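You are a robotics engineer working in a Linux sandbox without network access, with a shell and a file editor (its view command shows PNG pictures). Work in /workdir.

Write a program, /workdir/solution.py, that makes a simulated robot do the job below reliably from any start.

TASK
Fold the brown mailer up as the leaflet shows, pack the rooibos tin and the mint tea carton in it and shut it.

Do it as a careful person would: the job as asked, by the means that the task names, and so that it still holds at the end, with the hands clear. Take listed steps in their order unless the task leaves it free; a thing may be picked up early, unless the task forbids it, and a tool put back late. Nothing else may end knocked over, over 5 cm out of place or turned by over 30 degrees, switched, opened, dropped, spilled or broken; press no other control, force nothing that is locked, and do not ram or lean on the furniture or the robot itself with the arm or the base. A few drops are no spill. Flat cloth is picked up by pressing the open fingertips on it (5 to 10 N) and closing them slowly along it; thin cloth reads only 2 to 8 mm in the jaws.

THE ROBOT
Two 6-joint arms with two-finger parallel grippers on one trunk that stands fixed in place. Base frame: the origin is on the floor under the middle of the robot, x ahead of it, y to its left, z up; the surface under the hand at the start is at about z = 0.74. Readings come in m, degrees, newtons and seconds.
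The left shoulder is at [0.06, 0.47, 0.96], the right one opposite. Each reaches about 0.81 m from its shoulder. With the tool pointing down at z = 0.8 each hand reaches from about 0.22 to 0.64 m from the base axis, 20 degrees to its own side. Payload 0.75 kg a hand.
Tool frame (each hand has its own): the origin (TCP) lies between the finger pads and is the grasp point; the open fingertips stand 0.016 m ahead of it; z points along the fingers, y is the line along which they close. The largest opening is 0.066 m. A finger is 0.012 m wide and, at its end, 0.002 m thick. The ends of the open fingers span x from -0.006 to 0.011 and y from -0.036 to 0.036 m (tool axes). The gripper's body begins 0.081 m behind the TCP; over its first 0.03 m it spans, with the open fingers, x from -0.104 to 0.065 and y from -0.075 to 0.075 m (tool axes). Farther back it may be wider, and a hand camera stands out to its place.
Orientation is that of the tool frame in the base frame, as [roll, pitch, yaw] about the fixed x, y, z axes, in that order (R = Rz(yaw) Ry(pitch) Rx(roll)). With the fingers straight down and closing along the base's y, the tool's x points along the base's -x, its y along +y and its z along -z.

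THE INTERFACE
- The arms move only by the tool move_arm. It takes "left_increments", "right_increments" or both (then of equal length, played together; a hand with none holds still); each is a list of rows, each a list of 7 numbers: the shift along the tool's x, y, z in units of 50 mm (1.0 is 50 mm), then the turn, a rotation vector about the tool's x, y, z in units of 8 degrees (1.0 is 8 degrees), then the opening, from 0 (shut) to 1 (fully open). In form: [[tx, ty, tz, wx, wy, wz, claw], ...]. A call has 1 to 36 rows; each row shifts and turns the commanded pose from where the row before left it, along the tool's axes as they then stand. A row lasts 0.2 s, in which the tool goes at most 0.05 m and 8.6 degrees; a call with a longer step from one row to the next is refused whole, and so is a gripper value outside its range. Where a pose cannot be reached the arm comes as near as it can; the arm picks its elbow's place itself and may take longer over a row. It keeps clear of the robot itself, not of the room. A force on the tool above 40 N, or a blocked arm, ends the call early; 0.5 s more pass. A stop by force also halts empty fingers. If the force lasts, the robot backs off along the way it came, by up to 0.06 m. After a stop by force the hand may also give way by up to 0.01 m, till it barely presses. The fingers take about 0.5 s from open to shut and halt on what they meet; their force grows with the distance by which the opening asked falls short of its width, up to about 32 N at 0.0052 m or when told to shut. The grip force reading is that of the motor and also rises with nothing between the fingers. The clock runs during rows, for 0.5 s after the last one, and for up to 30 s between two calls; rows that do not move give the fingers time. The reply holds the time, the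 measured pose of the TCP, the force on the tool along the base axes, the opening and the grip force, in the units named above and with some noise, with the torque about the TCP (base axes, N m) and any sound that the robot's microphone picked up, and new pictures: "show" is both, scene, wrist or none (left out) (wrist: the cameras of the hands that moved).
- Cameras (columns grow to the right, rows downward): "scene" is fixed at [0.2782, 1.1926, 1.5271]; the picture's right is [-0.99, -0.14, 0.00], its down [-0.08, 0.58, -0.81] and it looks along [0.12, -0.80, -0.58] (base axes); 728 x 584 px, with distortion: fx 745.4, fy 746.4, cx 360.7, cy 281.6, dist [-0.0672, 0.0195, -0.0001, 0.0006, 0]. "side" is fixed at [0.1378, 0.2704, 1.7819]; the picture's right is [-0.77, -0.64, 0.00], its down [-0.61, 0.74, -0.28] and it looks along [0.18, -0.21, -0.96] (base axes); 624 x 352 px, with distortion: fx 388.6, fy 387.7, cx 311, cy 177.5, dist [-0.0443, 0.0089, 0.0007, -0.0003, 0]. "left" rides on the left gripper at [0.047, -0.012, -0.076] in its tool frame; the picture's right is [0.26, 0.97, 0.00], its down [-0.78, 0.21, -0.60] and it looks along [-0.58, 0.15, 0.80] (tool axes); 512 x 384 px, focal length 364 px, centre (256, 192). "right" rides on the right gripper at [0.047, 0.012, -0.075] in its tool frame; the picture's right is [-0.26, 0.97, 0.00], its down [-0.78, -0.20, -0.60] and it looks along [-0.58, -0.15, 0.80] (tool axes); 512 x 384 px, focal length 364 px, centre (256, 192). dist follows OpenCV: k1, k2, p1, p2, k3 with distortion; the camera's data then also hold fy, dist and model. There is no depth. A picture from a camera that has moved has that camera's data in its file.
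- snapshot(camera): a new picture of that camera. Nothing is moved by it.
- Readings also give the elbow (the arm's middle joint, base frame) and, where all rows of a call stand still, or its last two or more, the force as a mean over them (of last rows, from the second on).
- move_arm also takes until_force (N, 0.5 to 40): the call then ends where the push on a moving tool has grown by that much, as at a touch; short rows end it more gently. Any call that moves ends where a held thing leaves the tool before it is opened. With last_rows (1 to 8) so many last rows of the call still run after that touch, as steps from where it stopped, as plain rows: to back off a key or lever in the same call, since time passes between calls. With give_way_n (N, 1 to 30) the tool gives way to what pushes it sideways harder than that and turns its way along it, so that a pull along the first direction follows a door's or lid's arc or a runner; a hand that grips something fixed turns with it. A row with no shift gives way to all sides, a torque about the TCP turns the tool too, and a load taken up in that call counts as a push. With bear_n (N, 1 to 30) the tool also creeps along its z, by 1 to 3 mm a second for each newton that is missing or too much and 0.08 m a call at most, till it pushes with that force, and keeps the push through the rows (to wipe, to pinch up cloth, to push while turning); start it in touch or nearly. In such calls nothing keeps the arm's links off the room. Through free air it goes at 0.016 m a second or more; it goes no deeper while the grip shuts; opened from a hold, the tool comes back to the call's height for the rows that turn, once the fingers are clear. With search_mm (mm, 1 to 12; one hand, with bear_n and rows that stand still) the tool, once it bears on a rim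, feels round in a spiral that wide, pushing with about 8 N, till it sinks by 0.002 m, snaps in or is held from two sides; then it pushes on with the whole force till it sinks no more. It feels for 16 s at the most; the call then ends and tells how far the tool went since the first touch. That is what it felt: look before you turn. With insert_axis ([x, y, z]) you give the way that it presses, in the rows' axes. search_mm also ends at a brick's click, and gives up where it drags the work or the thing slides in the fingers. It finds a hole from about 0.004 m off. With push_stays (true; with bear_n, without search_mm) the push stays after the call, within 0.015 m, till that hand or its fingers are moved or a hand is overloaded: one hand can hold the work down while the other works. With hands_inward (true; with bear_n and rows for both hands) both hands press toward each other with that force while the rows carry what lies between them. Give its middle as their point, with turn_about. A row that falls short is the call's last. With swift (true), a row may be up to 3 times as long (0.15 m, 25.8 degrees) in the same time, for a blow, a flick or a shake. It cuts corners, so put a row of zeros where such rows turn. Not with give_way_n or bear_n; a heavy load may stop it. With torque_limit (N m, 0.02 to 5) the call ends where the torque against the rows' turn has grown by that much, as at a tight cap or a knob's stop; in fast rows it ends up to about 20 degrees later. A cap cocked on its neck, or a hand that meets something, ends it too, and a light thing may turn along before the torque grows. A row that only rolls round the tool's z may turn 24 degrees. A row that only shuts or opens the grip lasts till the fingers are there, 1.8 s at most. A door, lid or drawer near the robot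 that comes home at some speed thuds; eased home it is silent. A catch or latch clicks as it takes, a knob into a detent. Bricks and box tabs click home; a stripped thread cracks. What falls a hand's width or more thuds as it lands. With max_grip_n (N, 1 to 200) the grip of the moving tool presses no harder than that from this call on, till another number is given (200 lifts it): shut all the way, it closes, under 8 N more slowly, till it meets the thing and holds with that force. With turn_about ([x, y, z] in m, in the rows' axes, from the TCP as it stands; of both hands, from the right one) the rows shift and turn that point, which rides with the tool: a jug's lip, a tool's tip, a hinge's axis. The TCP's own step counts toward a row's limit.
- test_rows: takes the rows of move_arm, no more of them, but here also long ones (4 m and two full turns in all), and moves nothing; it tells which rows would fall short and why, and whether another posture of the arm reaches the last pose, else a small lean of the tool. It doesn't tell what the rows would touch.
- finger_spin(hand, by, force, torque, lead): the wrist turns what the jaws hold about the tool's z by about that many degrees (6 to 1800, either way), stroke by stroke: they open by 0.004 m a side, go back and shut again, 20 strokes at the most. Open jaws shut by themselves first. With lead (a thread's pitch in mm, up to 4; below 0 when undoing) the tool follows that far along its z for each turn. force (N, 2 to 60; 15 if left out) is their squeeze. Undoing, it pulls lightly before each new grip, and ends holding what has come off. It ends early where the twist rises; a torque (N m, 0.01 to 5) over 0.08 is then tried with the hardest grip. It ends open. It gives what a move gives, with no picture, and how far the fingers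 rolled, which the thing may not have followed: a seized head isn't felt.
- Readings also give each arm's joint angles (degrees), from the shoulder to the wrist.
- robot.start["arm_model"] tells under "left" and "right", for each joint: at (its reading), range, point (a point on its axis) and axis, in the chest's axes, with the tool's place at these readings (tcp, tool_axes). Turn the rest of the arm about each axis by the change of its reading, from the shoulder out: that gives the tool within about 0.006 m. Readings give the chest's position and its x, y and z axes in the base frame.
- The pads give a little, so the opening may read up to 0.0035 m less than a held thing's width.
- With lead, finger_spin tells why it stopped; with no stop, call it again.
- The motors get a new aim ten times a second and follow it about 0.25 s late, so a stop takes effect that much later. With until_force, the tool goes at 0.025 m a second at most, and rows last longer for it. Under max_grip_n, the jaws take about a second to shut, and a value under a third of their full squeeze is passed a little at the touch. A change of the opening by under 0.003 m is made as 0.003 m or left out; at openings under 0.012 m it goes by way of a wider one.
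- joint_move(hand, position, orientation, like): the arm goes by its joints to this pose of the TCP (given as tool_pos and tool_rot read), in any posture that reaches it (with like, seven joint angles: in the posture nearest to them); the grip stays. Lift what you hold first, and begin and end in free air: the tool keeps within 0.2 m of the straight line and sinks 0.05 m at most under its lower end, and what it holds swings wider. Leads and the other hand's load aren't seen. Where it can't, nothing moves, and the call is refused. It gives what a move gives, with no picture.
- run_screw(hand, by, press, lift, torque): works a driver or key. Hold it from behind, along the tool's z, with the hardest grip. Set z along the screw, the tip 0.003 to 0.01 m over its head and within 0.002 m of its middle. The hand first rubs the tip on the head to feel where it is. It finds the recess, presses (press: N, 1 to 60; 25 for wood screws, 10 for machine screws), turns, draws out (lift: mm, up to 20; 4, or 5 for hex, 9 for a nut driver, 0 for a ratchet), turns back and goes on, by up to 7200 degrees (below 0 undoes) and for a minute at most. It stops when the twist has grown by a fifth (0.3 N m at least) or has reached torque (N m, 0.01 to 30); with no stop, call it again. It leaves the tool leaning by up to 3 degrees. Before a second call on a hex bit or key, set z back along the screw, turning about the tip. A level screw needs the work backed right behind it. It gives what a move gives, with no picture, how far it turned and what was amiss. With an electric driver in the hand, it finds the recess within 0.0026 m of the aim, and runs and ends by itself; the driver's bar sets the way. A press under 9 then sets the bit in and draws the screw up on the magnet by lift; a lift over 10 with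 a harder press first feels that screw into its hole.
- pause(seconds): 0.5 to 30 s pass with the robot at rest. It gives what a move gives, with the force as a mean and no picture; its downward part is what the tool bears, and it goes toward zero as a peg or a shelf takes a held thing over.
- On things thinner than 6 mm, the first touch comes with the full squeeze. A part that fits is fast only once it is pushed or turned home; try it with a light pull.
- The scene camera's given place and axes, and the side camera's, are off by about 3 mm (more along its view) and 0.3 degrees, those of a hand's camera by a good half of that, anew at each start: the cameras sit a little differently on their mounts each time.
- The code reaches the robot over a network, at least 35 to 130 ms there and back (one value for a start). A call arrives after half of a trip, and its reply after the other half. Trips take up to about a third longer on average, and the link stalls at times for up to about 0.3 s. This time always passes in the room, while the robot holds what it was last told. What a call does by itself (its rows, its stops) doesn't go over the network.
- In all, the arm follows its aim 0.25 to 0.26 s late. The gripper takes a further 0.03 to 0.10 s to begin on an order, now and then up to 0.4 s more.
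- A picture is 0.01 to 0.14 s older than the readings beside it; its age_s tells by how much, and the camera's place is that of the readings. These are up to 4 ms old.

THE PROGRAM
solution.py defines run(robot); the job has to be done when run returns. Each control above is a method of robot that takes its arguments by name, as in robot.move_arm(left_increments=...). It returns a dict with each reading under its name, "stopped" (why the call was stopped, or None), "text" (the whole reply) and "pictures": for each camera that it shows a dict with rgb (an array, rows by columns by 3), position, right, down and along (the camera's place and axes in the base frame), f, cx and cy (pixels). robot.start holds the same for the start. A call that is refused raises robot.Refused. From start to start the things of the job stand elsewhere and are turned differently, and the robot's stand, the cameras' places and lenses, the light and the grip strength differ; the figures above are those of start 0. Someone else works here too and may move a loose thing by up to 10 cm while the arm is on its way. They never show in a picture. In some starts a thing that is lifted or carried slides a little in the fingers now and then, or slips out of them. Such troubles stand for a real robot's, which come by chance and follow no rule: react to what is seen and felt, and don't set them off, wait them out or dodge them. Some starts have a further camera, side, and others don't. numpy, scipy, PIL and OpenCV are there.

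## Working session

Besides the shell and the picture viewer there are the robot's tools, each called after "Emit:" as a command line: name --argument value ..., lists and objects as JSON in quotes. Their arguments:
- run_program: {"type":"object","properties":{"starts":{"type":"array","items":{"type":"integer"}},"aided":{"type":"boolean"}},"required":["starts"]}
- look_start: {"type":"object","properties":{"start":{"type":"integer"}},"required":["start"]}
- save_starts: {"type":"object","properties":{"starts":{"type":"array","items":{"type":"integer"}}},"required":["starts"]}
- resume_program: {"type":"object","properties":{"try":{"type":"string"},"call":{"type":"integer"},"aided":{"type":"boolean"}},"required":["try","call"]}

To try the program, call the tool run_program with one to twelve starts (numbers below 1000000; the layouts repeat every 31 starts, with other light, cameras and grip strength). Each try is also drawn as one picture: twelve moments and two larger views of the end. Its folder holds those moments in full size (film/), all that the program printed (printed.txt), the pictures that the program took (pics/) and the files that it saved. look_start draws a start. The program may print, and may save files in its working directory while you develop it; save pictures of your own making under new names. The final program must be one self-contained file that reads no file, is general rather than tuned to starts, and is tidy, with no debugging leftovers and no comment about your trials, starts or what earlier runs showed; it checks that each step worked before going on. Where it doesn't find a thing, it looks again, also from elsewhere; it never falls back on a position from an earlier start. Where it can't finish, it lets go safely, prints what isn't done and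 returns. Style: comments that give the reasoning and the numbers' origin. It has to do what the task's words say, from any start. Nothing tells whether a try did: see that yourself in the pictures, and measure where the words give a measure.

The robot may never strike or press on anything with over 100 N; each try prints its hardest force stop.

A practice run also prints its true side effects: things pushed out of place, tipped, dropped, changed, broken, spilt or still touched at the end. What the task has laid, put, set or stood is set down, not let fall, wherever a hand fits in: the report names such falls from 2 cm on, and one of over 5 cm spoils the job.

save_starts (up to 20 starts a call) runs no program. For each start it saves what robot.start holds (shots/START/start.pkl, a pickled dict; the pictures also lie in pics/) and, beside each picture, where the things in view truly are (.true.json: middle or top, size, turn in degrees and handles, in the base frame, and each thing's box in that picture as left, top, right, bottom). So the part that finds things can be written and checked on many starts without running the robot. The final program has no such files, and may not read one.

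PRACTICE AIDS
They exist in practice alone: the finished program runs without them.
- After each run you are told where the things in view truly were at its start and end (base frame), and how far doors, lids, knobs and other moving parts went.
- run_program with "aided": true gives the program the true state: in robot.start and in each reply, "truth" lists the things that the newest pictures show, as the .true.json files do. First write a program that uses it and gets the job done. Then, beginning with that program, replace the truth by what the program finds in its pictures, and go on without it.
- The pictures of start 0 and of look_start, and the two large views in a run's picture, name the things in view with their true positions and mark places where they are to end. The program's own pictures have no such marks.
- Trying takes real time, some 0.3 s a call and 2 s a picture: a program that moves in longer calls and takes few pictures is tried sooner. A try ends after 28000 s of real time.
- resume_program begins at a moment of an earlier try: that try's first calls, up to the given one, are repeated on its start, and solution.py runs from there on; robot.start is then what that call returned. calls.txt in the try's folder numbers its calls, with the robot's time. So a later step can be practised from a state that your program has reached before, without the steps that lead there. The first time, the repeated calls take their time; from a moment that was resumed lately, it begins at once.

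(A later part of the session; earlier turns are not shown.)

```bash
cd /workdir; cat src/6_fold.py
```

```text
# ---------------------------------------------------------------------------------------------------
# Folding the tray
#
# A crease springs back to about 0.6 of the angle that it was held at, so a wall has to be bent to nearly
# 150 degrees to stand upright. A crease is also stiff beside the mailer's weight (2.2 N m a radian for
# each metre of its length), so one hand holds the floor down while the other one folds.
# ---------------------------------------------------------------------------------------------------

# Where the mailer's middle lies ahead of the robot: flat, it just fits between the table's edge and the
# leaflet; the front wall and its ears need room for a hand between them and the robot; the lid is shut
# with a hand behind the back wall, which has to be in reach.
FLAT_X, FRONT_X, EARS_X, TRAY_X = 0.31, 0.45, 0.405, 0.37
WALL_STIFFNESS = 0.42  # N m a radian


def on_floor(x, y, R):
    return at([x, y, THICK], R, TIP)


HOLD = on_floor(-0.012, 0.02, tilt(0, 0, 180))


def placed(bot, x, slack=1.0):
    """Whether the mailer lies square at x: within 8 mm ahead, 12 mm aside and 3.5 degrees, times the slack."""
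    T = bot.world.mailer()
    return max(abs(T[0, 3] - x) / 0.008, abs(T[1, 3]) / 0.012, gap(T, on_table(x, 0))[1] / 3.5) < slack


def way_to(hand, goal):
    """The motion that takes the mailer to the goal, and a little more, since the fingers creep on the card."""
    way = sided(hand.side, inv(hand.world.mailer()) @ goal)
    return between(np.eye(4), way, 1 + min(0.25, 0.015 / np.linalg.norm(way[:3, 3])))


def drag(hands, goal):
    """The hands press on the mailer with 9 N each. Slide it to the goal, against a friction of 0.4."""
    moves, plans = [(hand.plan().end, way_to(hand, goal)) for hand in hands], []
    n = int(max(max(d / 0.012, a / 3) for d, a in (gap(T, way @ T) for T, way in moves))) + 1
    for hand, (T, way) in zip(hands, moves):
        path = [between(np.eye(4), way, (k + 1) / n) @ T for k in range(n)]
        plans.append(hand.plan().line(*path, push=9 * (0.4 * unit((way @ T - T)[:3, 3]) - Z)).relax().by(z=0.03))
    hands[0].bot.run(*plans)
    hands[0].world.expect_mailer(goal, 0.005)


def sliding_grip(hand, goal):
    """Where the hand presses to slide the mailer to the goal.

    On the flat blank it tries the outer wall and then the back ear, since the blank may lie far aside or
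    with a corner at the robot's plate. Once a wall is up it goes farther out, clear of the ears.
    """
    flat = hand.angle('back') < 10
    for x, y in ((0, 0.13), (0.02, 0.2), (0.085, 0.12), (0.15, 0.07)) if flat else ((0, 0.2), (0.015, 0.2)):
        T = on_floor(x, y, tilt(-90, 15 if flat else 8, -90))
        with suppress(Trouble):
            plan = hand.plan().swing(shifted(T, z=0.07), OPEN).line(T, way_to(hand, goal) @ T)
            if hand.bot.clearance([plan], alone=True) > 0.012:
                return T
    raise Trouble(f'the {hand.side} hand cannot get at the mailer')


def slide(bot, x):
    """Press on both side flaps and slide the mailer until it lies square, x ahead of the robot."""
    goal = on_table(x, 0)
    for _ in range(6):
        clear_table(bot)
        if placed(bot, x):
            return
        before = bot.world.mailer()
        bot.run(*(hand.plan().swing(shifted(sliding_grip(hand, goal), z=0.07), OPEN).stay(2) for hand in bot.hands))
        bot.look()
        if gap(before, bot.world.mailer())[0] < 0.02:  # else it has been moved meanwhile
            bot.run(*(hand.plan().press(sliding_grip(hand, goal), 9) for hand in bot.hands))
            drag(bot.hands, goal)
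        bot.watch()
    raise Trouble('the mailer does not slide into place')


def come(hand, T, opening):
    """From the side to just over a place on the mailer's floor, passing over the walls."""
    return hand.plan().swing(shifted(T, y=0.1, z=0.1), opening).line(shifted(T, z=0.085), shifted(T, z=0.03))


def leave(hand):
    return hand.plan().relax().by(z=0.075).by(y=0.1, z=0.025).retire()


def hold(hand, T, force):
    """Press with both open fingertips. If only one bears, the torque shows it, and the hand is rolled level."""
    hand.plan().press(T, force).run()
    for _ in range(2):
        torque = hand.measured[:3, 0] @ hand.moment
        if abs(torque) < 0.4:
            break
        plan = hand.plan()
        plan.line(plan.end @ pose(TIP, turn(X, sign(hand.side) * torque / 0.8)) @ pose(-TIP)).stay(1).run()


def pry_pose(x, y, z, finger):
    """The outer finger's inner face at a point. The hand leans so that its other finger clears the card."""
    return at([x, y, z], tilt(-90, 8, 90 - 90 * finger), pad(finger))


def pry(hand, x, y, finger, radius, top):
    """Lift the cut edge at (x, y) of a flap that lies flat, so that it stays up by some 15 mm.

    No finger fits under flat card. But a finger that is pushed against the edge with 7 N grips it by
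    friction and takes it up along its arc. The hand first slides in on the table to feel for the edge.
    """
    plan = hand.plan().line(pry_pose(x, y + 0.006, 0.006, finger), opening=OPEN, push=NO_FORCE, step=0.006)
    plan.line(pry_pose(x, y + 0.006, 0, finger), push=-4 * Z, step=0.006).stay(1)
    plan.line(pry_pose(x, y - 0.004, 0, finger), push=-4 * Z - 7 * Y, step=0.003).stay(2).run()
    T = pry_pose(x, apply(hand.now, pad(finger))[1] - 0.001, 0, finger)
    plan = hand.plan().line(T, push=-Z - 7 * Y)
    for angle in (1, 4, *range(9, top + 1, 6)):
        c, s = cs(angle)
        plan.line(shifted(T, y=radius * (c - 1), z=radius * s), push=-7 * (c * Y + s * Z) + 1.5 * (c * Z - s * Y))
    plan.stay(10).by(y=0.012, push=NO_FORCE).by(y=0.023).run()


def lid_grip(angle, opening, y=0.079, slant=25, pitch=0, height=0.084, off=0.0):
    """From the side, the lower finger behind the lid's corner just above the back wall.

    slant turns the hand in the lid's plane, and pitch turns it out of that plane, away from the table.
    """
    M = panel('lid', back=angle)
    up, out, normal = M[:3, :3].T
    (cg, sg), (cp, sp) = cs(slant), cs(pitch)
    R = frame(-cp * (cg * out + sg * up) - sp * normal, y=cp * normal - sp * out)
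    return at(apply(M, [WALL + height, y, -THICK / 2 - off]), R, pad(-1, opening))


def check_grip(hand, least, most, what):
    if not least < hand.width < most:
        raise Trouble(f'the {hand.side} hand has not got hold of {what} (opening {hand.width * 1e3:.1f} mm)')


def grasp_lid(hand):
    """Take the standing lid by its faces. The lower finger keeps its place while the jaws close."""
    angle = hand.angle('back')
    T = lid_grip(angle, 0.04, off=0.012)
    plan = hand.plan().swing(backed(T, 0.08), 0.04).line(T, step=0.015)
    for opening in (0.03, 0.02, 0.012):
        plan.line(lid_grip(angle, opening, off=opening / 2 - 0.006), opening=opening)
    plan.line(lid_grip(angle, THICK), opening=0).stay(2).run()
    check_grip(hand, 0.0008, 0.006, 'the lid')


# The finger's way under the lid as the back wall rises: angle, opening, y, slant, pitch, height.
UNDER_LID = np.array([(0, 0.066, 0.102, 0, 35, 0.086), (15, 0.066, 0.087, 15, 33, 0.084),
                      (30, 0.05, 0.08, 22, 24, 0.084), (45, 0.03, 0.079, 25, 14, 0.084),
                      (60, 0.016, 0.079, 25, 6, 0.084), (80, 0.014, 0.079, 25, 0, 0.084)])


def lift_wing(hand):
    """Pry up a wing of the flat lid: it opens a way under the lid's corner."""
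    T = on_floor(0.17, 0.03, tilt(-90, 12, 90))
    hand.bot.run(hand.plan().swing(pry_pose(0.186, WING_EDGE + 0.005, 0.03, 1), OPEN),
                 hand.other.plan().swing(shifted(T, z=0.05), 0))
    hand.other.plan().press(T, 20).run()
    pry(hand, 0.186, WING_EDGE, 1, WING_EDGE - WING, 52)
    hand.bot.run(hand.plan().by(-0.04, 0.04, 0.05), hand.other.plan().relax().by(-0.02, 0.02, 0.06))


def lift_back(hand):
    """Go under the lid's corner, raise the back wall with it, and shut the jaws on it."""
    way = lambda angle: [np.interp(angle, UNDER_LID[:, 0], column) for column in UNDER_LID.T]
    first = max(hand.angle('back') - 8, 0)
    if first:
        T = lid_grip(*way(first))
        plan = hand.plan().swing(shifted(T, y=0.07, z=0.04), OPEN).line(shifted(T, y=0.06, z=0.01)).line(T, step=0.008)
    else:
        T = lid_grip(0, OPEN, 0.165, 0, 35, 0.095, -0.008)
        plan = hand.plan().swing(shifted(T, -0.02, 0.03, 0.08), OPEN).line(T, step=0.015)
        plan.line(lid_grip(0, OPEN, 0.125, 0, 35, 0.09, -0.005), lid_grip(0, OPEN, 0.102, 0, 35, 0.086, -0.005), step=0.008)
    for angle in np.arange(first + 3, 82, 3):
        push = panel('back', back=angle)[:3, 2] * np.interp(angle, [0, 20, 40, 80], [0, 1.8, 1.8, 3.5])
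        plan.line(lid_grip(*way(angle)), opening=way(angle)[1], push=push, step=0.008)
    plan.line(lid_grip(84, 0.014), push=back_force(84) * X).line(lid_grip(84, THICK), opening=0).stay(2).run()
    check_grip(hand, 0.0008, 0.006, 'the lid')


def back_force(angle):
    """The force on the lid that bends the back wall. Past upright, a push down the wall is added that
    makes the whole force vertical, so that the mailer needs no other hold and does not slide."""
    c, s = cs(angle)
    across = WALL_STIFFNESS * np.radians(0.45 * angle) / 0.084
    return across * np.array([-s, 0, c]) - min(12, across * s / max(-c, 1e-3)) * np.array([c, 0, s])


def back_wall(hand):
    bot, holder = hand.bot, hand.other
    slide(bot, FLAT_X)
    if hand.angle('back') < 12 and hand.angle('wing') < 18:
        lift_wing(hand)
        bot.watch({hand.hinge('wing'): 28})
        if hand.angle('wing') < 18:
            raise Trouble('the wing has not come up')
    T = on_floor(-0.01, 0, tilt(0, 0, 180))
    come(holder, T, OPEN).press(T, 20).run()
    if hand.angle('back') < 60:
        lift_back(hand)
    else:
        grasp_lid(hand)
    grip = lambda a: lid_grip(a, THICK, slant=np.interp(a, [110, 146], [25, 28]),
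                              pitch=np.interp(a, [110, 130, 146], [0, -8, -18]))
    hand.plan().line(grip(86), push=back_force(86)).run()
    holder.plan().relax().by(z=0.03).by(-0.01, 0.22, 0.05).retire().run()
    plan = hand.plan()
    for angle in (*range(90, 131, 5), 134, 138, 142, 145, 147):
        plan.line(grip(angle), push=back_force(angle))
    plan.stay(90)  # the crease yields for some 15 s
    for angle in range(140, 89, -10):
        plan.line(grip(angle), push=back_force(angle) * max(0.3, (angle - 88) / 58))
    plan.relax().stay(2, 0.04).back(0.08).run()


def shelf(angle):
    """The lower open finger under the front wall, 48 mm from its crease."""
    R = turn(X, -np.interp(angle, [40, 100], [0, 20])) @ tilt(0, np.interp(angle, [20, 100], [54, 50]), 90)
    return at(apply(panel('front', front=angle), [-WALL - 0.048, 0.07, -THICK / 2]), R, pad(-np.sign(R[0, 1])))


def before_front(hand, angle):
    T = shifted(shelf(angle), x=-0.026)
    return hand.plan().swing(shifted(T, 0.01, 0.03, 0.06), OPEN).line(T)


def push_front(hand, angles, wait):
    """Push the front wall over through the angles, wait, let it spring back and take the hand away."""
    def force(angle):
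        c, s = cs(angle)
        across = WALL_STIFFNESS * np.radians(max(0.45 * angle, 15)) / 0.048
        return across * (np.array([s, 0, c]) + np.interp(angle, [70, 125], [0, 0.35]) * np.array([c, 0, -s]))

    plan, holding, rest = hand.plan(), hand.other.plan(), 0.6 * angles[-1]
    for angle in angles:
        plan.line(shelf(angle), push=force(angle))
        # Past upright the push itself bears down on the mailer, and the hold can ease off.
        holding.line(holding.end, push=-np.interp(angle, [115, 135], [20, 13]) * Z)
        holding.stay(len(plan.steps) - len(holding.steps))
    plan.stay(wait)
    for share in (0.8, 0.6, 0.4, 0.2, 0, -0.2):
        angle = rest + share * (angles[-1] - rest)
        plan.line(shelf(angle), push=force(angle) * max(share, 0))
    hand.bot.run(plan.by(x=-0.015, z=0.02).by(y=0.04, z=0.06), holding)
    leave(hand.other).run()


def lift_front(hand):
    """The front wall is too stiff to pry. So the other hand tips the whole mailer back by its lid, which
    lifts the front edge by 25 mm, and sets that edge down on a finger."""
    bot, holder = hand.bot, hand.other
    slide(bot, FRONT_X)
    before_front(hand, 6).run()
    grasp_lid(holder)
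    holder.plan().line(*(lid_grip(a, THICK) for a in np.linspace(hand.angle('back'), 63, 6)[1:])).stay(1).run()
    hand.plan().line(shelf(6), step=0.008).run()
    holder.plan().line(*(lid_grip(a, THICK) for a in (66, 69, 72, 76, 80))).stay(2, 0.04).back(0.09).retire().run()
    T = on_floor(-0.008, 0.042, tilt(0, 4, 180))
    come(holder, T, OPEN).press(T, 20).run()
    push_front(hand, range(14, 79, 8), 5)


def front_wall(hand):
    bot, holder = hand.bot, hand.other
    slide(bot, FRONT_X)
    # The hold is as far back as it can be, since the wall comes over to within 10 mm of the middle.
    T, first = on_floor(0.0355, 0.042, tilt(0, 18.5, 180)), max(hand.angle('front') - 16, 8)
    come(holder, T, OPEN).press(T, 20).run()
    before_front(hand, first).line(shelf(first), step=0.008).run()
    push_front(hand, [*np.arange(first, 125, 8), 130, 135, 139, 143], 90)


def pinch(plan, place, inside):
    """Squeeze a flap flat against its wall for 3 s, which leaves it at about 98 degrees, and let go.

    place(inside, opening) is the pose with the pushing finger so far inside the wall (both in mm).
    """
    for t in np.linspace(1, 0, 8)[1:]:
        plan.line(place(inside * t, 50 * t), opening=0.05 * t)
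    plan.stay(15).run()
    return plan.hand.plan().line(place(36, 60), opening=0.06, step=0.002)


# The way of the finger that sweeps an ear in, and the hand's slope: out from the ear's crease, inside the
# wall, height (mm), degrees. It starts low and far out; else the wall tips and the ear jams on the side flap.
EAR_SWEEP = [(43, -3, 15, 40), (41, 13, 16, 40), (32, 27, 19, 37), (18, 37, 28, 30), (2, 40, 36, 24), (-14, 38, 37, 23)]


def fold_ear(hand, wall):
    """One finger sweeps the ear round while the other passes behind the wall; then they pinch both."""
    def place(out, inside, z, slope, opening=50):
        lean = z / np.tan(np.radians(np.interp(out, [18, 41], [89, hand.angle(wall)])))
        x = WALL + (lean - inside + opening / 2) / 1e3
        return at([x if wall == 'back' else -x, EAR + out / 1e3, z / 1e3],
                  tilt(-90, 90 - (slope if wall == 'back' else 40), -90), TIP)

    # Overbending the wall has bent the ear back; the finger comes in 22 degrees behind it.
    c, s = cs(min(hand.angle(wall + ' ear'), -10) - 22)
    entry, (out, inside, z, slope) = place(48 * c, 48 * s, 15, 40), EAR_SWEEP[-1]
    plan = hand.plan().swing(shifted(entry, y=0.051, z=0.035), 0.05).line(shifted(entry, y=0.031, z=0.005), entry, step=0.015)
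    plan.line(*(place(*p) for p in EAR_SWEEP), step=0.006)
    plan = pinch(plan, lambda inside, opening: place(out, inside, z, slope, opening), inside)
    plan.line(place(10, 36, z, slope, 60), place(70, 36, z + 10, slope + 8, 60), step=0.015).run()


def ears(hand):
    slide(hand.bot, EARS_X)
    come(hand.other, HOLD, OPEN).run()
    hold(hand.other, HOLD, 24)
    for wall in ('front', 'back'):
        if hand.angle(wall + ' ear') < 80:
            fold_ear(hand, wall)
    hand.bot.run(hand.plan().retire(), leave(hand.other))


# Shut fingertips under the side flap's free edge: angle of the outer wall, and of the inner wall to it.
UNDER_SIDE = np.array([(0, 20, -100), (15, 33, -100), (30, 43, -105)])
# Then they push it up and over: the same two angles, distance from the free edge (mm), the hand's lean.
RAISE_SIDE = np.array([(30, 43, 20, 52), (48, 47, 28, 60), (68, 47, 37, 70), (88, 47, 45, 78), (91, 70, 48, 80)])
# The fingers' sides press the ridge down on the ears' edges, which bends the upper of its two creases; left
# to itself, the lower one would take all the bend. Place (mm) and force (N), each inward and down.
RIDGE = [(83, 71.5, 3, 6), (82, 71, 6, 10), (80, 70, 7, 13)]
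# The open jaws come over the side. While the outer finger stands the outer wall up, the inner one keeps the
# inner wall just above the ears, which it would drag along; then it rolls that wall in. Rows hold the inner
# finger's y and z (mm), the hand's lean, pitch and yaw, and the opening (mm).
CAGE = np.array([(134, 98, 28, 14, 22, 66), (90, 92, 26, 16, 15, 66), (72, 77, 27, 19, 5, 58), (52, 75, 22, 25, 0, 56),
                 (56, 61, 17, 31, 0, 49), (57, 47, 15, 35, 0, 46), (69, 37, 10, 38, 0, 32)])
# After a roll that has not caught, the inner wall lies level, and the jaws come in lower.
CAGE_AGAIN = np.vstack([(112, 78, 28, 14, 20, 66), (86, 74, 28, 16, 12, 62), CAGE[2:]])
# The angles of the outer wall, its top and the inner wall: as they spring back after the ridge has been
# creased, as they do after a roll that has not caught, and with the tabs in their slots.
STOOD, ROLLED, CAUGHT = (53, 42, 19), (55, 45, 65), (90, 78, 101)


def under_side(outer, bend, yaw):
    c, s = cs(max(outer + bend, 65))
    edge = apply(panel('inner', outer=outer, top=bend / 3, inner=bend * 2 / 3), [-0.005, INNER_EDGE, 0])
    R = turn(X, -45) @ tilt(0, 0, yaw)
    return at(edge + 0.0052 * np.array([0, s, -c]) - 0.017 * np.array([0, c, s]), R, TIP)


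def raise_side(outer, bend, distance, lean):
    R, (c, s) = tilt(-90, lean, -90), cs(max(outer + bend, 110 - lean))
    edge = apply(panel('inner', outer=outer, top=bend / 4, inner=bend * 3 / 4), [-0.01, INNER_EDGE, 0])
    normal = np.array([0, s, -c])
    off = THICK / 2 + TIP_HALF_WIDTH * abs(normal @ R[:, 0])
    return at(edge - distance / 1e3 * np.array([0, c, s]) + off * normal, R, TIP)


def cage(y, z, lean, pitch, yaw, opening):
    R = turn(X, -lean) @ tilt(0, pitch, 180 + yaw)
    return at([0.03, y / 1e3, z / 1e3], R, pad(1, opening / 1e3))


def side_angles(hand, *angles):
    return dict(zip(map(hand.hinge, ('outer', 'top', 'inner')), angles))


def side_lift(hand):
    """The height of the side flap's free edge."""
    return apply(hand.world.panels()[hand.hinge('inner')], [0, sign(hand.side) * INNER_EDGE, 0])[2] - TABLE


def stand_side(hand):
    """Pry the side flap up, stand the outer wall against the ears and crease the ridge over them."""
    for _ in range(3):
        if side_lift(hand) > 0.012:
            break
        hand.plan().swing(pry_pose(-0.012, INNER_EDGE + 0.005, 0.03, -1), OPEN).run()
        pry(hand, -0.012, INNER_EDGE, -1, INNER_EDGE - TOP, 57)
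        hand.bot.look(side_angles(hand, 0, 2, 14), cameras=[hand.side])
    if side_lift(hand) < 0.012:
        raise Trouble('the side flap has not come up')
    T = under_side(*UNDER_SIDE[0])
    plan = hand.plan().swing(shifted(T, y=0.04, z=0.05), 0)
    plan.line(shifted(T, y=0.025, z=0.004), shifted(T, y=0.008), T, step=0.008)
    plan.line(*(under_side(*blend(UNDER_SIDE, t)) for t in quarters(0, 2)), step=0.008)
    for t in quarters(0, 4):
        plan.line(raise_side(*blend(RAISE_SIDE, t)), opening=0.062 if t > 1 else 0, step=0.008)
    for y, z, inward, down in RIDGE:
        plan.line(at([-0.01, y / 1e3, z / 1e3], tilt(-90, 80, -90), TIP + TIP_HALF_WIDTH * X),
                  push=-inward * Y - down * Z).stay(6)
    plan.stay(15).relax().by(y=0.01, z=0.02, step=0.012).by(y=0.04, z=0.015, step=0.012).by(y=0.045, step=0.012)
    plan.retire().stay(2).run()
    hand.bot.look(side_angles(hand, *STOOD), cameras=[hand.side, 'scene'])
    if hand.angle('outer') < 35 or hand.angle('top') < 25:
        raise Trouble('the outer wall has not stayed up')


def roll_side(hand):
    """Roll the inner wall down inside the ears and click its two tabs into the floor's slots."""
    way = CAGE if hand.angle('top') + hand.angle('inner') < 90 else CAGE_AGAIN
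    T = cage(*way[0])
    plan = hand.plan().swing(shifted(T, y=0.03, z=0.01), OPEN).line(T, step=0.01)
    for t in quarters(0, len(way) - 1):
        key = blend(way, t)
        plan.line(cage(*key), opening=key[-1] / 1e3, step=0.008)
    clicks = plan.line(cage(76, 35, 2, 38, 0, 30)).stay(6, 0).run()
    # Rolling the pinch shears the three layers (9 mm). The tabs mostly stand on the floor and keep them from
    # closing; a roll outward lifts the inner wall and frees them. The jaws may have shut higher than planned.
    height = max(apply(hand.now, TIP)[2] * 1e3 - 1, 33)
    shut = lambda lean: cage(90, height, lean, 38, 0, 9)
    for lean in range(3, 14, 2):
        clicks += hand.plan().line(shut(lean)).stay(2).run()
        if hand.width < 0.0125:
            break
    clicks += hand.plan().line(shut(3), spin=3).line(shut(3), push=-7 * Z).run()
    if hand.width > 0.0125 or height > 50:
        raise Trouble('the inner wall has not gone down inside the ears')
    hand.other.plan().relax().by(y=0.005, z=0.02).by(y=0.025, z=0.06).by(y=0.09, z=0.03).run()
    # A roll inward drives the inner wall down, and each of its tabs clicks.
    for lean in range(-3, -22, -3):
        clicks += hand.plan().line(shut(lean)).stay(2).run()
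        if clicks >= 2:
            break
    hand.plan().line(shut(lean - 9), spin=3).stay(2).run()
    hand.plan().relax().stay(4, 0.035).back(0.06).by(y=0.06, z=0.035).run()


def side_wall(hand):
    bot = hand.bot
    if max(abs(h.angle('outer')) for h in bot.hands) < 15:
        slide(bot, TRAY_X)
    else:
        clear_table(bot)
        square_tray(hand.other)
    T = on_floor(-0.005, 0.042, tilt(-90, 14, 180))
    come(hand.other, T, 0).press(T, 20).run()
    if hand.angle('outer') < 35 or hand.angle('top') < 25:
        stand_side(hand)
    roll_side(hand)


def side_caught(hand):
    """Only the tabs can keep the side rolled up once the hands are off it. From then on it is rigid."""
    caught = hand.angle('outer') > 82 and hand.angle('top') + hand.angle('inner') > 160
    if caught:
        rigid = {**side_angles(hand, *CAUGHT), hand.hinge('front ear'): 90, hand.hinge('back ear'): 90}
        hand.world.expect(rigid, 0.5)
        hand.bot.locked.update(rigid)
    return caught
```

```bash
cd /workdir; cat src/7_pack.py src/8_job.py
```

```text
# ---------------------------------------------------------------------------------------------------
# Moving the tin and the carton
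# ---------------------------------------------------------------------------------------------------

# The jaws across a thing's width, their ends 5 mm over its underside. The lean keeps the camera off the lid.
GRASP = at([0, 0, 0.005], tilt(0, 12, 180), TIP)
# From here the hand's camera has the whole thing in view.
INSPECT = shifted(GRASP, x=0.03, z=0.09)
HALF_TURN = pose([0, 0, 0], turn(Z, 180))
# Each thing goes on its own side of the tray, with room for a finger between them.
PACKED = pose([0.002, 0.032, THICK])
# Where a hand goes to look for a thing that no camera has seen (base frame).
LOOKOUTS = [pose([x, y, TABLE + 0.2], tilt(0, 0, yaw)) for x, y, yaw in
            ((0.3, 0.3, 0), (0.42, 0.3, 180), (0.3, 0.45, 0), (0.42, 0.45, 180), (0.36, 0.3, 90), (0.36, 0.3, -90))]
# The parts of the table that the mailer or a low part of a hand passes over: x from, x to, greatest |y|.
WORK_AREA = [(0.17, 0.61, 0.17), (0.22, 0.555, 0.255), (0.32, 0.49, 0.29), (0.32, 0.41, 0.37)]


class Thing:
    """The tin or the carton, the hand that moves it, and where it was last seen (base frame)."""

    def __init__(self, name, bot):
        self.name, self.bot, self.pose, self.hand, self.packed = name, bot, None, None, False
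        self.width = GOODS[name][1]

    def sight(self, views, floor=TABLE):
        """The best fit in these views, or None. A hand's camera is nearer and counts for more."""
        fits = [(overlap + 0.2 * (view.name in SIDES), T) for view in views
                for overlap, T in [self.bot.world.find_goods(view, self.name, floor)] if overlap > 0.45]
        return max(fits, key=lambda fit: fit[0])[1] if fits else None

    def follow(self, views):
        """Note it if the fixed camera has a clear view of the thing somewhere else."""
        overlap, T = (0, None) if self.packed or self.pose is None else self.bot.world.find_goods(views[-1], self.name)
        if overlap > 0.7 and gap(T, self.pose)[0] > 0.02:
            self.pose = T

    def seek(self):
        bot = self.bot
        for T in [None] + LOOKOUTS:
            if T is not None:
                bot.run(*(hand.plan().swing(hand.from_base(sided(hand.side, T)), OPEN).stay(2) for hand in bot.hands))
            self.pose = self.sight(bot.snap([*bot.fixed_cameras, *SIDES]))
            if self.pose is not None:
                return
        raise Unfinished(f'the {self.name} is nowhere to be seen')

    def handle(self, T):
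        """The thing's pose as its hand sees it, turned end for end if that is the easier way to take it."""
        hand, ways = self.hand, []
        for way in (hand.from_base(T), hand.from_base(T) @ HALF_TURN):
            try:
                plan = hand.plan().swing(way @ INSPECT, OPEN).line(way @ GRASP)
            except Trouble:
                continue
            room = min(self.room_to_plate(way), self.bot.room_to_card(hand, plan.q, OPEN, standing=True), 0.03)
            clear = self.bot.world.clear[cells(apply(hand.to_base(way @ GRASP), hand_points(hand.side, OPEN)))].mean()
            ways.append((room + 0.03 * clear + 1e-4 * hand.chain.room(plan.q), way))
        if not ways:
            raise Trouble(f'the {self.name} is out of reach')
        return max(ways, key=lambda way: way[0])[1]

    def room_to_plate(self, T):
        return distance_to_plate(apply(self.hand.to_base(T @ GRASP), hand_points(self.hand.side, OPEN)))

    def draw_out(self):
        """A thing too near the robot's plate for the jaws is slid 45 mm away, with a fingertip on it."""
        hand = self.hand
        T = at(self.pose[:3, 3] + GOODS_HEIGHT * Z, tilt(180, 15, 0), TIP)
        plan = hand.plan().swing(hand.from_base(shifted(T, z=0.07)), 0).press(hand.from_base(T), 6)
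        plan.line(hand.from_base(shifted(T, x=0.045)), step=0.008).relax().by(z=0.07).run()
        self.pose = shifted(self.pose, x=0.045)

    def locate(self):
        """Bring the hand over the thing and look, until the thing is where the hand expects it."""
        hand = self.hand
        for _ in range(5):
            if self.pose is None:
                self.seek()
            T = self.handle(self.pose)
            hand.plan().swing(shifted(T @ INSPECT, z=0.02), OPEN).line(T @ INSPECT).stay(2).run()
            self.pose = self.sight(self.bot.snap([hand.side]))
            if self.pose is not None:
                seen = min((hand.from_base(self.pose) @ half for half in (np.eye(4), HALF_TURN)), key=lambda S: gap(S, T)[1])
                if gap(seen, T)[0] < 0.015 and gap(seen, T)[1] < 20:
                    return seen
        raise Trouble(f'the {self.name} is not seen clearly')

    def take(self):
        """Grip the thing with 15 N, which does not dent the carton. Returns the pose that it was taken at."""
        hand, T = self.hand, self.locate()
        if self.room_to_plate(T) < 0.01:
            self.draw_out()
            T = self.locate()
        T = T @ GRASP
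        hand.plan().line(shifted(T, z=0.035)).line(T, step=0.008).stay(1).run()
        hand.plan().stay(7, 0).run(max_grip_n=15)
        check_grip(hand, self.width - 0.005, self.width + 0.003, 'the ' + self.name)
        return T

    def carry(self, plan):
        self.pose = None
        plan.run(carrying=True)
        check_grip(self.hand, self.width - 0.005, self.width + 0.003, 'the ' + self.name)

    def set_down(self, T):
        hand = self.hand
        self.carry(hand.plan().line(shifted(T, z=0.012), step=0.012).line(T, push=-3 * Z, step=0.004))
        hand.plan().relax().stay(4, self.width + 0.007).run(max_grip_n=200)
        self.pose = hand.to_base(T @ inv(GRASP))
        hand.plan().line(shifted(T, z=0.03)).run()

    def move(self, route, goal):
        """Take the thing along the route to the goal. If that fails with it in the hand, it is put back."""
        hand, origin = self.hand, self.take()
        try:
            self.carry(route(hand.plan(), origin))
            self.set_down(goal)
        except Trouble:
            if hand.width > self.width - 0.005 and hand.opening == 0:
                hand.plan().relax().line(shifted(hand.plan().end, z=0.1 - hand.now[2, 3])).swing(shifted(origin, z=0.035)).run()
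                self.set_down(origin)
            raise


def footprint(T, margin):
    """The map's cells under a thing, and those within the margin of it."""
    local = apply(inv(T), np.dstack([MAP, np.full(MAP.shape[:2], TABLE)]))
    return (abs(local[..., :2]) < np.max(list(GOODS.values()), 0) / 2 + margin).all(2)


def needed_area(bot):
    """The work area, and the blank's way to it while it is flat."""
    area = np.zeros(MAP.shape[:2], np.uint8)
    for first, last, half_width in WORK_AREA:
        area[(MAP[..., 0] > first) & (MAP[..., 0] < last) & (abs(MAP[..., 1]) < half_width)] = 1
    if bot.world.angle('back') < 10:
        for t in np.linspace(0, 1, 20):
            paint_blank(area, between(bot.world.mailer(), on_table(FLAT_X, 0), t), 1.04)
    return area > 0


def in_the_way(thing):
    return thing.pose is None or (needed_area(thing.bot) & footprint(thing.pose, 0.003)).any()


def clear_table(bot):
    for thing in bot.things:
        if in_the_way(thing):
            park(thing)
            bot.watch()


def park(thing):
    """Put a thing that lies in the way on the nearest bare part of the table that is not needed."""
    bot, hand = thing.bot, thing.hand
    thing.locate()
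    if in_the_way(thing):
        free = (bot.world.bare | footprint(thing.pose, 0.025)) & ~needed_area(bot)
        free = cv2.erode(np.uint8(free), np.ones((21, 13), np.uint8)) > 0  # 105 x 65 mm
        for x, y in sorted(MAP[free][::3], key=lambda p: np.linalg.norm(p - thing.pose[:2, 3])):
            try:
                goal = thing.handle(on_table(x, y)) @ GRASP
            except Trouble:
                continue
            if thing.room_to_plate(goal @ inv(GRASP)) > 0.02:
                break
        else:
            raise Trouble(f'there is no room to put the {thing.name} aside')
        thing.move(lambda plan, T: plan.line(shifted(T, z=0.035)).swing(shifted(goal, z=0.035)), goal)
        hand.plan().line(goal @ inv(GRASP) @ INSPECT).run()


# The way down into the tray and out again, under the lid's lean and over the front wall.
INTO_TRAY = [at([x, y, z], tilt(0, lean, 180), TIP) for x, y, z, lean in
             ((-0.03, 0.14, 0.1, 28), (-0.025, 0, 0.085, 28), (-0.015, 0, 0.045, 19))]


def pack(thing):
    hand, T = thing.hand, PACKED @ GRASP
    square_tray(hand)
    thing.move(lambda plan, origin: plan.line(shifted(origin, z=0.01), shifted(origin, z=0.035))
               .swing(shifted(T, -0.04, 0.23, 0.095))
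               .line(shifted(T, -0.035, 0.1, 0.092), shifted(T, -0.012, 0, 0.092), shifted(T, -0.003, 0, 0.06)), T)
    hand.plan().line(shifted(T, -0.012, 0, 0.09)).stay(2).run()
    thing.pose = thing.sight(thing.bot.snap([hand.side]), TABLE + THICK)
    # It has to lie within 12 mm of its place, which is all the room that there is.
    thing.packed = thing.pose is not None and gap(hand.from_base(thing.pose), PACKED)[0] < 0.012
    hand.plan().line(INTO_TRAY[0]).run()


# ---------------------------------------------------------------------------------------------------
# Closing
# ---------------------------------------------------------------------------------------------------

def hold_tray(hand, force=16):
    """Hold the tray down with both fingertips: one on each of the two things in it, or on its bare floor."""
    height = THICK + GOODS_HEIGHT * all(thing.packed for thing in hand.bot.things)
    hand.plan().swing(INTO_TRAY[0], OPEN).line(*INTO_TRAY[1:]).run()
    hold(hand, at([-0.014, 0, height], tilt(0, 12, 180), TIP), force)


def leave_tray(hand):
    return hand.plan().relax().line(*INTO_TRAY[::-1]).retire()


def square_tray(hand):
    """Slide back a tray that has strayed. That needs a level hold in it, and a lid that lets the hand in."""
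    bot = hand.bot
    for _ in range(3):
        if placed(bot, TRAY_X, 1.5) or bot.things[0].packed != bot.things[1].packed or lid_angle(bot) > 15:
            return
        hold_tray(hand, 9)
        drag([hand], on_table(TRAY_X, 0))
        leave_tray(hand).run()
        bot.watch()


def lid_angle(bot):
    """The lid's angle from upright."""
    return bot.world.angle('back') - 90 + bot.world.angle('lid')


def crease_tuck(hand):
    """Take the tuck flap by its faces, from the side, and turn it over to 110 degrees."""
    def grip(angle):
        M = panel('tuck', back=90, lid=lid_angle(hand.bot), tuck=angle)
        return at(apply(M, [TUCK + 0.032, 0.058, 0]), frame(-Y - 0.2 * M[:3, 0], x=M[:3, 0]), TIP)

    square_tray(hand.other)
    first = hand.angle('tuck')
    hold_tray(hand.other)
    hand.plan().swing(backed(grip(first), 0.075), 0.05).line(grip(first), step=0.015).stay(4, 0).run()
    check_grip(hand, 0.0008, 0.006, 'the tuck flap')
    plan = hand.plan().line(*map(grip, np.linspace(first, 110, 15)[1:])).stay(12)
    plan.line(*map(grip, (100, 90, 80, 70, 62))).stay(3, 0.03).back(0.125).run()
    leave_tray(hand.other).run()


# The way of the finger that sweeps a wing in: out from the wing's crease and inside the lid (mm).
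WING_SWEEP = [(75, -26), (43, -24), (44, 0), (42, 19), (33, 31), (18, 39), (2, 41), (-16, 38)]


def fold_wing(hand):
    """Like an ear, at the height where the wing is widest."""
    def place(out, inside, opening=50):
        x = WALL - 0.048 * cs(lid_angle(hand.bot))[1] + (opening / 2 - inside) / 1e3
        return at([x, WING + out / 1e3, 0.113], tilt(-90, 78, -90), TIP)

    square_tray(hand.other)
    way, (out, inside) = [place(*p) for p in WING_SWEEP], WING_SWEEP[-1]
    hold_tray(hand.other)
    plan = hand.plan().swing(shifted(way[0], y=0.015, z=0.01), 0.05).line(way[1], step=0.015).line(*way[2:], step=0.006)
    plan = pinch(plan, lambda inside, opening: place(out, inside, opening), inside)
    plan.line(place(10, 36, 60), shifted(place(75, 36, 60), z=0.01), step=0.015).run()
    leave_tray(hand.other).run()


def lean_lid(hand):
    """Crease the lid's hinge by pressing straight down on the tuck's crease; that needs no hold."""
    def place(angle, above=0.0):
        M = panel('tuck', back=90, lid=angle, tuck=hand.angle('tuck') + 4)
        return at(apply(M, [TUCK + 0.006, 0, -THICK / 2 - 0.002]) + above * Z, tilt(0, 16, 180), TIP)

    square_tray(hand)
    first = lid_angle(hand.bot)
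    plan = hand.plan().swing(shifted(place(first, 0.025), y=0.16), OPEN).line(place(first, 0.014))
    plan.line(*map(place, np.linspace(first, 40, 8)), push=-3.5 * Z, step=0.008)
    plan.line(*map(place, np.linspace(40, 71, 7)), push=-3 * Z, step=0.008).stay(20)
    for angle, force in ((60, 2), (50, 1), (41, 0)):
        plan.line(place(angle), push=-force * Z, step=0.012)
    plan.line(place(38, 0.02), step=0.012).by(y=0.16, z=0.01).run()


# An open finger behind the back wall, which takes the push that curls the tuck under.
BACKSTOP = at([0.064, 0, 0.038], turn(X, -40) @ tilt(0, -15, 0), TIP)
# Angles of the lid and the tuck that bring the tuck's edge down just inside the front wall.
CLOSING = np.array([(42, 62), (43, 80), (45, 96), (49, 108), (54, 113), (61, 113), (68, 111)], float)


def corner_grip(lid, tuck):
    """The jaws astride the tuck's crease, a finger 30 mm down the tuck and one 20 mm down the lid: pose,
    opening, and the force that holds both creases (0.17 N m at 115 degrees, 0.24 N m at 70)."""
    on_lid, on_tuck = (panel(name, back=90, lid=lid, tuck=tuck) for name in ('lid', 'tuck'))
    p, q = apply(on_tuck, [TUCK + 0.03, 0, -THICK / 2]), apply(on_lid, [TUCK - 0.02, 0, -THICK / 2])
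    curl, length = max(0.17 * (tuck - 60) / 55 / 0.03, 0), TUCK - LID
    lower = (np.clip(0.24 * (lid - 35) / 35, 0, 0.26) - curl * (0.03 + length * cs(tuck)[0])) / (length - 0.02)
    R = frame(np.cross(Y, q - p), x=Y) @ turn(Y, -np.interp(lid + tuck, [104, 150], [15, 5]))
    return at((p + q) / 2 + 0.008 * Y, R, TIP), np.linalg.norm(p - q), curl * on_tuck[:3, 2] + lower * on_lid[:3, 2]


def lid_press(angle, lean):
    return at(apply(panel('lid', back=90, lid=angle), [TUCK - 0.02, 0, -THICK / 2]), tilt(0, lean, -90), pad(1, 0.05))


def shut_lid(hand):
    """Curl the tuck under, steer it in behind the front wall, and press the lid home."""
    bot, backer, way = hand.bot, hand.other, CLOSING.copy()
    way[0] = lid_angle(bot), hand.angle('tuck')
    T, opening, _ = corner_grip(*way[0])
    bot.run(hand.plan().swing(shifted(T, y=0.14, z=0.04), opening).line(shifted(T, z=0.04), shifted(T, z=0.012)),
            backer.plan().swing(shifted(BACKSTOP, 0.025, 0.12, 0.03), OPEN))
    bot.run(hand.plan().line(T, step=0.008),
            backer.plan().line(shifted(BACKSTOP, 0.012, 0.01), BACKSTOP, step=0.01))
    correction = np.zeros(3)
    for i in range(len(way) - 1):
        plan, backing = hand.plan(), backer.plan()
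        for t in quarters(i, i + 1):
            T, opening, force = corner_grip(*blend(way, t))
            plan.line(shifted(T, *correction), opening=opening, push=0.7 * force)
            backing.line(BACKSTOP, push=-np.clip(0.7 * force[0], 1, 4) * X)
        bot.run(plan.stay(1), backing)
        # The arm is soft and the creases' force is known only roughly, so what it lags by is added.
        correction = np.clip(correction + 0.7 * (apply(T, TIP) - apply(hand.now, TIP)) * [1, 0, 1], -0.02, 0.02)
    bot.run(hand.plan().line(lid_press(71, 35), lid_press(74, 20), opening=0.05, push=-3 * Z, step=0.006),
            backer.plan().relax())
    plan = hand.plan()
    for angle, lean, force in ((78, 15, 4), (82, 10, 5), (86, 8, 6), (90, 8, 7), (92, 8, 10)):
        plan.line(lid_press(angle, lean), push=-force * Z, step=0.006)
    plan.stay(15).run()
    bot.run(hand.plan().relax().by(z=0.05, step=0.01).retire(),
            backer.plan().line(shifted(BACKSTOP, 0.012, 0.01), shifted(BACKSTOP, 0.025, 0.12, 0.03)).retire())


# ---------------------------------------------------------------------------------------------------
# The job
# ---------------------------------------------------------------------------------------------------

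# Poses that turn every joint a good way while the camera stays on the blank: place, azimuth, lean, yaw.
SURVEY = [pose(p, tilt(*turns)) for p, *turns in (
    ((-0.04, 0.16, 0.2), 0, 0, -20), ((0.02, 0.17, 0.13), 180, 20, -10), ((-0.04, 0.14, 0.09), 0, 0, 10),
    ((0.02, 0.2, 0.1), -90, 20, -20), ((-0.01, 0.21, 0.13), 0, 0, -75), ((0.08, 0.18, 0.13), 0, 0, -125))]


def survey(bot):
    """Find the blank, and calibrate the cameras and the arms on it. Then find the tin and the carton."""
    world = bot.world
    views = [bot.view(name, picture) for name, picture in bot.robot.start['pictures'].items()]
    fixed = [view for view in views if view.name not in SIDES]
    for view in views:
        if view.name in SIDES:
            world.fit_mount(view)
    world.find_blank(fixed)
    world.look(fixed)
    middle, fitted = on_table(0.33, np.clip(world.mailer()[1, 3], -0.04, 0.04)), []
    for i, T in enumerate(SURVEY):
        bot.run(*(hand.plan().swing(hand.from_base(middle @ sided(hand.side, T)), OPEN).stay(2) for hand in bot.hands))
        if i in (0, len(SURVEY) - 1):
            fixed = bot.snap(bot.fixed_cameras)
            views += fixed
            if not world.look(fixed):  # the arms may have hidden it, or it has been moved
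                world.find_blank(fixed)
                world.look(fixed)
        for view in bot.snap(SIDES):
            views.append(view)
            fitted += [view.name] * world.look([view])
    if min(map(fitted.count, SIDES)) < 3:
        raise Trouble('the blank is not seen clearly')
    world.map_table(views)
    for thing in bot.things:
        thing.pose = thing.sight([view for view in views if view.name not in SIDES])
        if thing.pose is None:
            thing.seek()
    for thing, hand in zip(sorted(bot.things, key=lambda thing: -thing.pose[1, 3]), bot.hands):
        thing.hand = hand


def stages(bot):
    """The leaflet's steps: what is to be done, whether it is, how to do it, and the angles to expect after."""
    world, (left, right) = bot.world, bot.hands
    over = lambda angle, *hinges: lambda: min(map(world.angle, hinges)) > angle
    pair = lambda name: [f'{side} {name}' for side in SIDES]
    yield 'find the mailer', lambda: bot.things[0].hand is not None, lambda: survey(bot)
    yield 'raise the back wall', over(78, 'back'), lambda: back_wall(left), {
        'back': 86, 'left wing': 3, **dict.fromkeys(pair('back ear'), -15)}
    yield 'lift the front wall', over(20, 'front'), lambda: lift_front(left), {'front': 42, 'back': 82}
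    yield 'raise the front wall', over(78, 'front'), lambda: front_wall(left), {
        'front': 86, **dict.fromkeys(pair('front ear'), -10)}
    for hand in bot.hands:
        both = [hand.hinge('front ear'), hand.hinge('back ear')]
        yield f'fold the {hand.side} ears in', over(80, *both), lambda: ears(hand), dict.fromkeys(both, 98)
    for hand in (right, left):
        yield (f'roll the {hand.side} wall in', lambda: side_caught(hand), lambda: side_wall(hand),
               *(side_angles(hand, *angles) for angles in (CAUGHT, ROLLED, STOOD)))
    for thing in bot.things:
        yield f'pack the {thing.name}', lambda: thing.packed, lambda: pack(thing)
    yield 'fold the tuck flap', over(45, 'tuck'), lambda: crease_tuck(left), {'tuck': 61}
    for hand in bot.hands:
        wing = hand.hinge('wing')
        yield f'fold the {wing} in', over(88, wing), lambda: fold_wing(hand), {wing: 98}
    yield 'crease the lid', over(32, 'lid'), lambda: lean_lid(left), {'lid': 42, 'tuck': 61}
    yield 'shut the lid', over(82, 'lid', 'tuck'), lambda: shut_lid(left), {'lid': 90, 'tuck': 90}


def attempt(bot, step, outcomes):
    """Do a step and look at what came of it. After any trouble the hands are first taken out."""
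    for act in (step, bot.withdraw, bot.withdraw, bot.withdraw):
        try:
            act()
            return bot.watch(*outcomes)
        except Trouble as trouble:
            print('trouble:', trouble)
    raise Unfinished('the hands do not get clear, or the mailer is not seen')


def run(robot):
    bot = Bot(robot)
    for what, done, step, *outcomes in stages(bot):
        try:
            for _ in range(5):
                if not done():
                    attempt(bot, step, outcomes)
            if not done():
                raise Unfinished('it has not held after five tries')
        except (Trouble, Unfinished) as reason:
            print(f'not done, with all that follows it: {what} ({reason})')
            with suppress(Trouble, Unfinished):
                bot.withdraw()
            return
    print('done: the mailer is folded, packed and shut')
```

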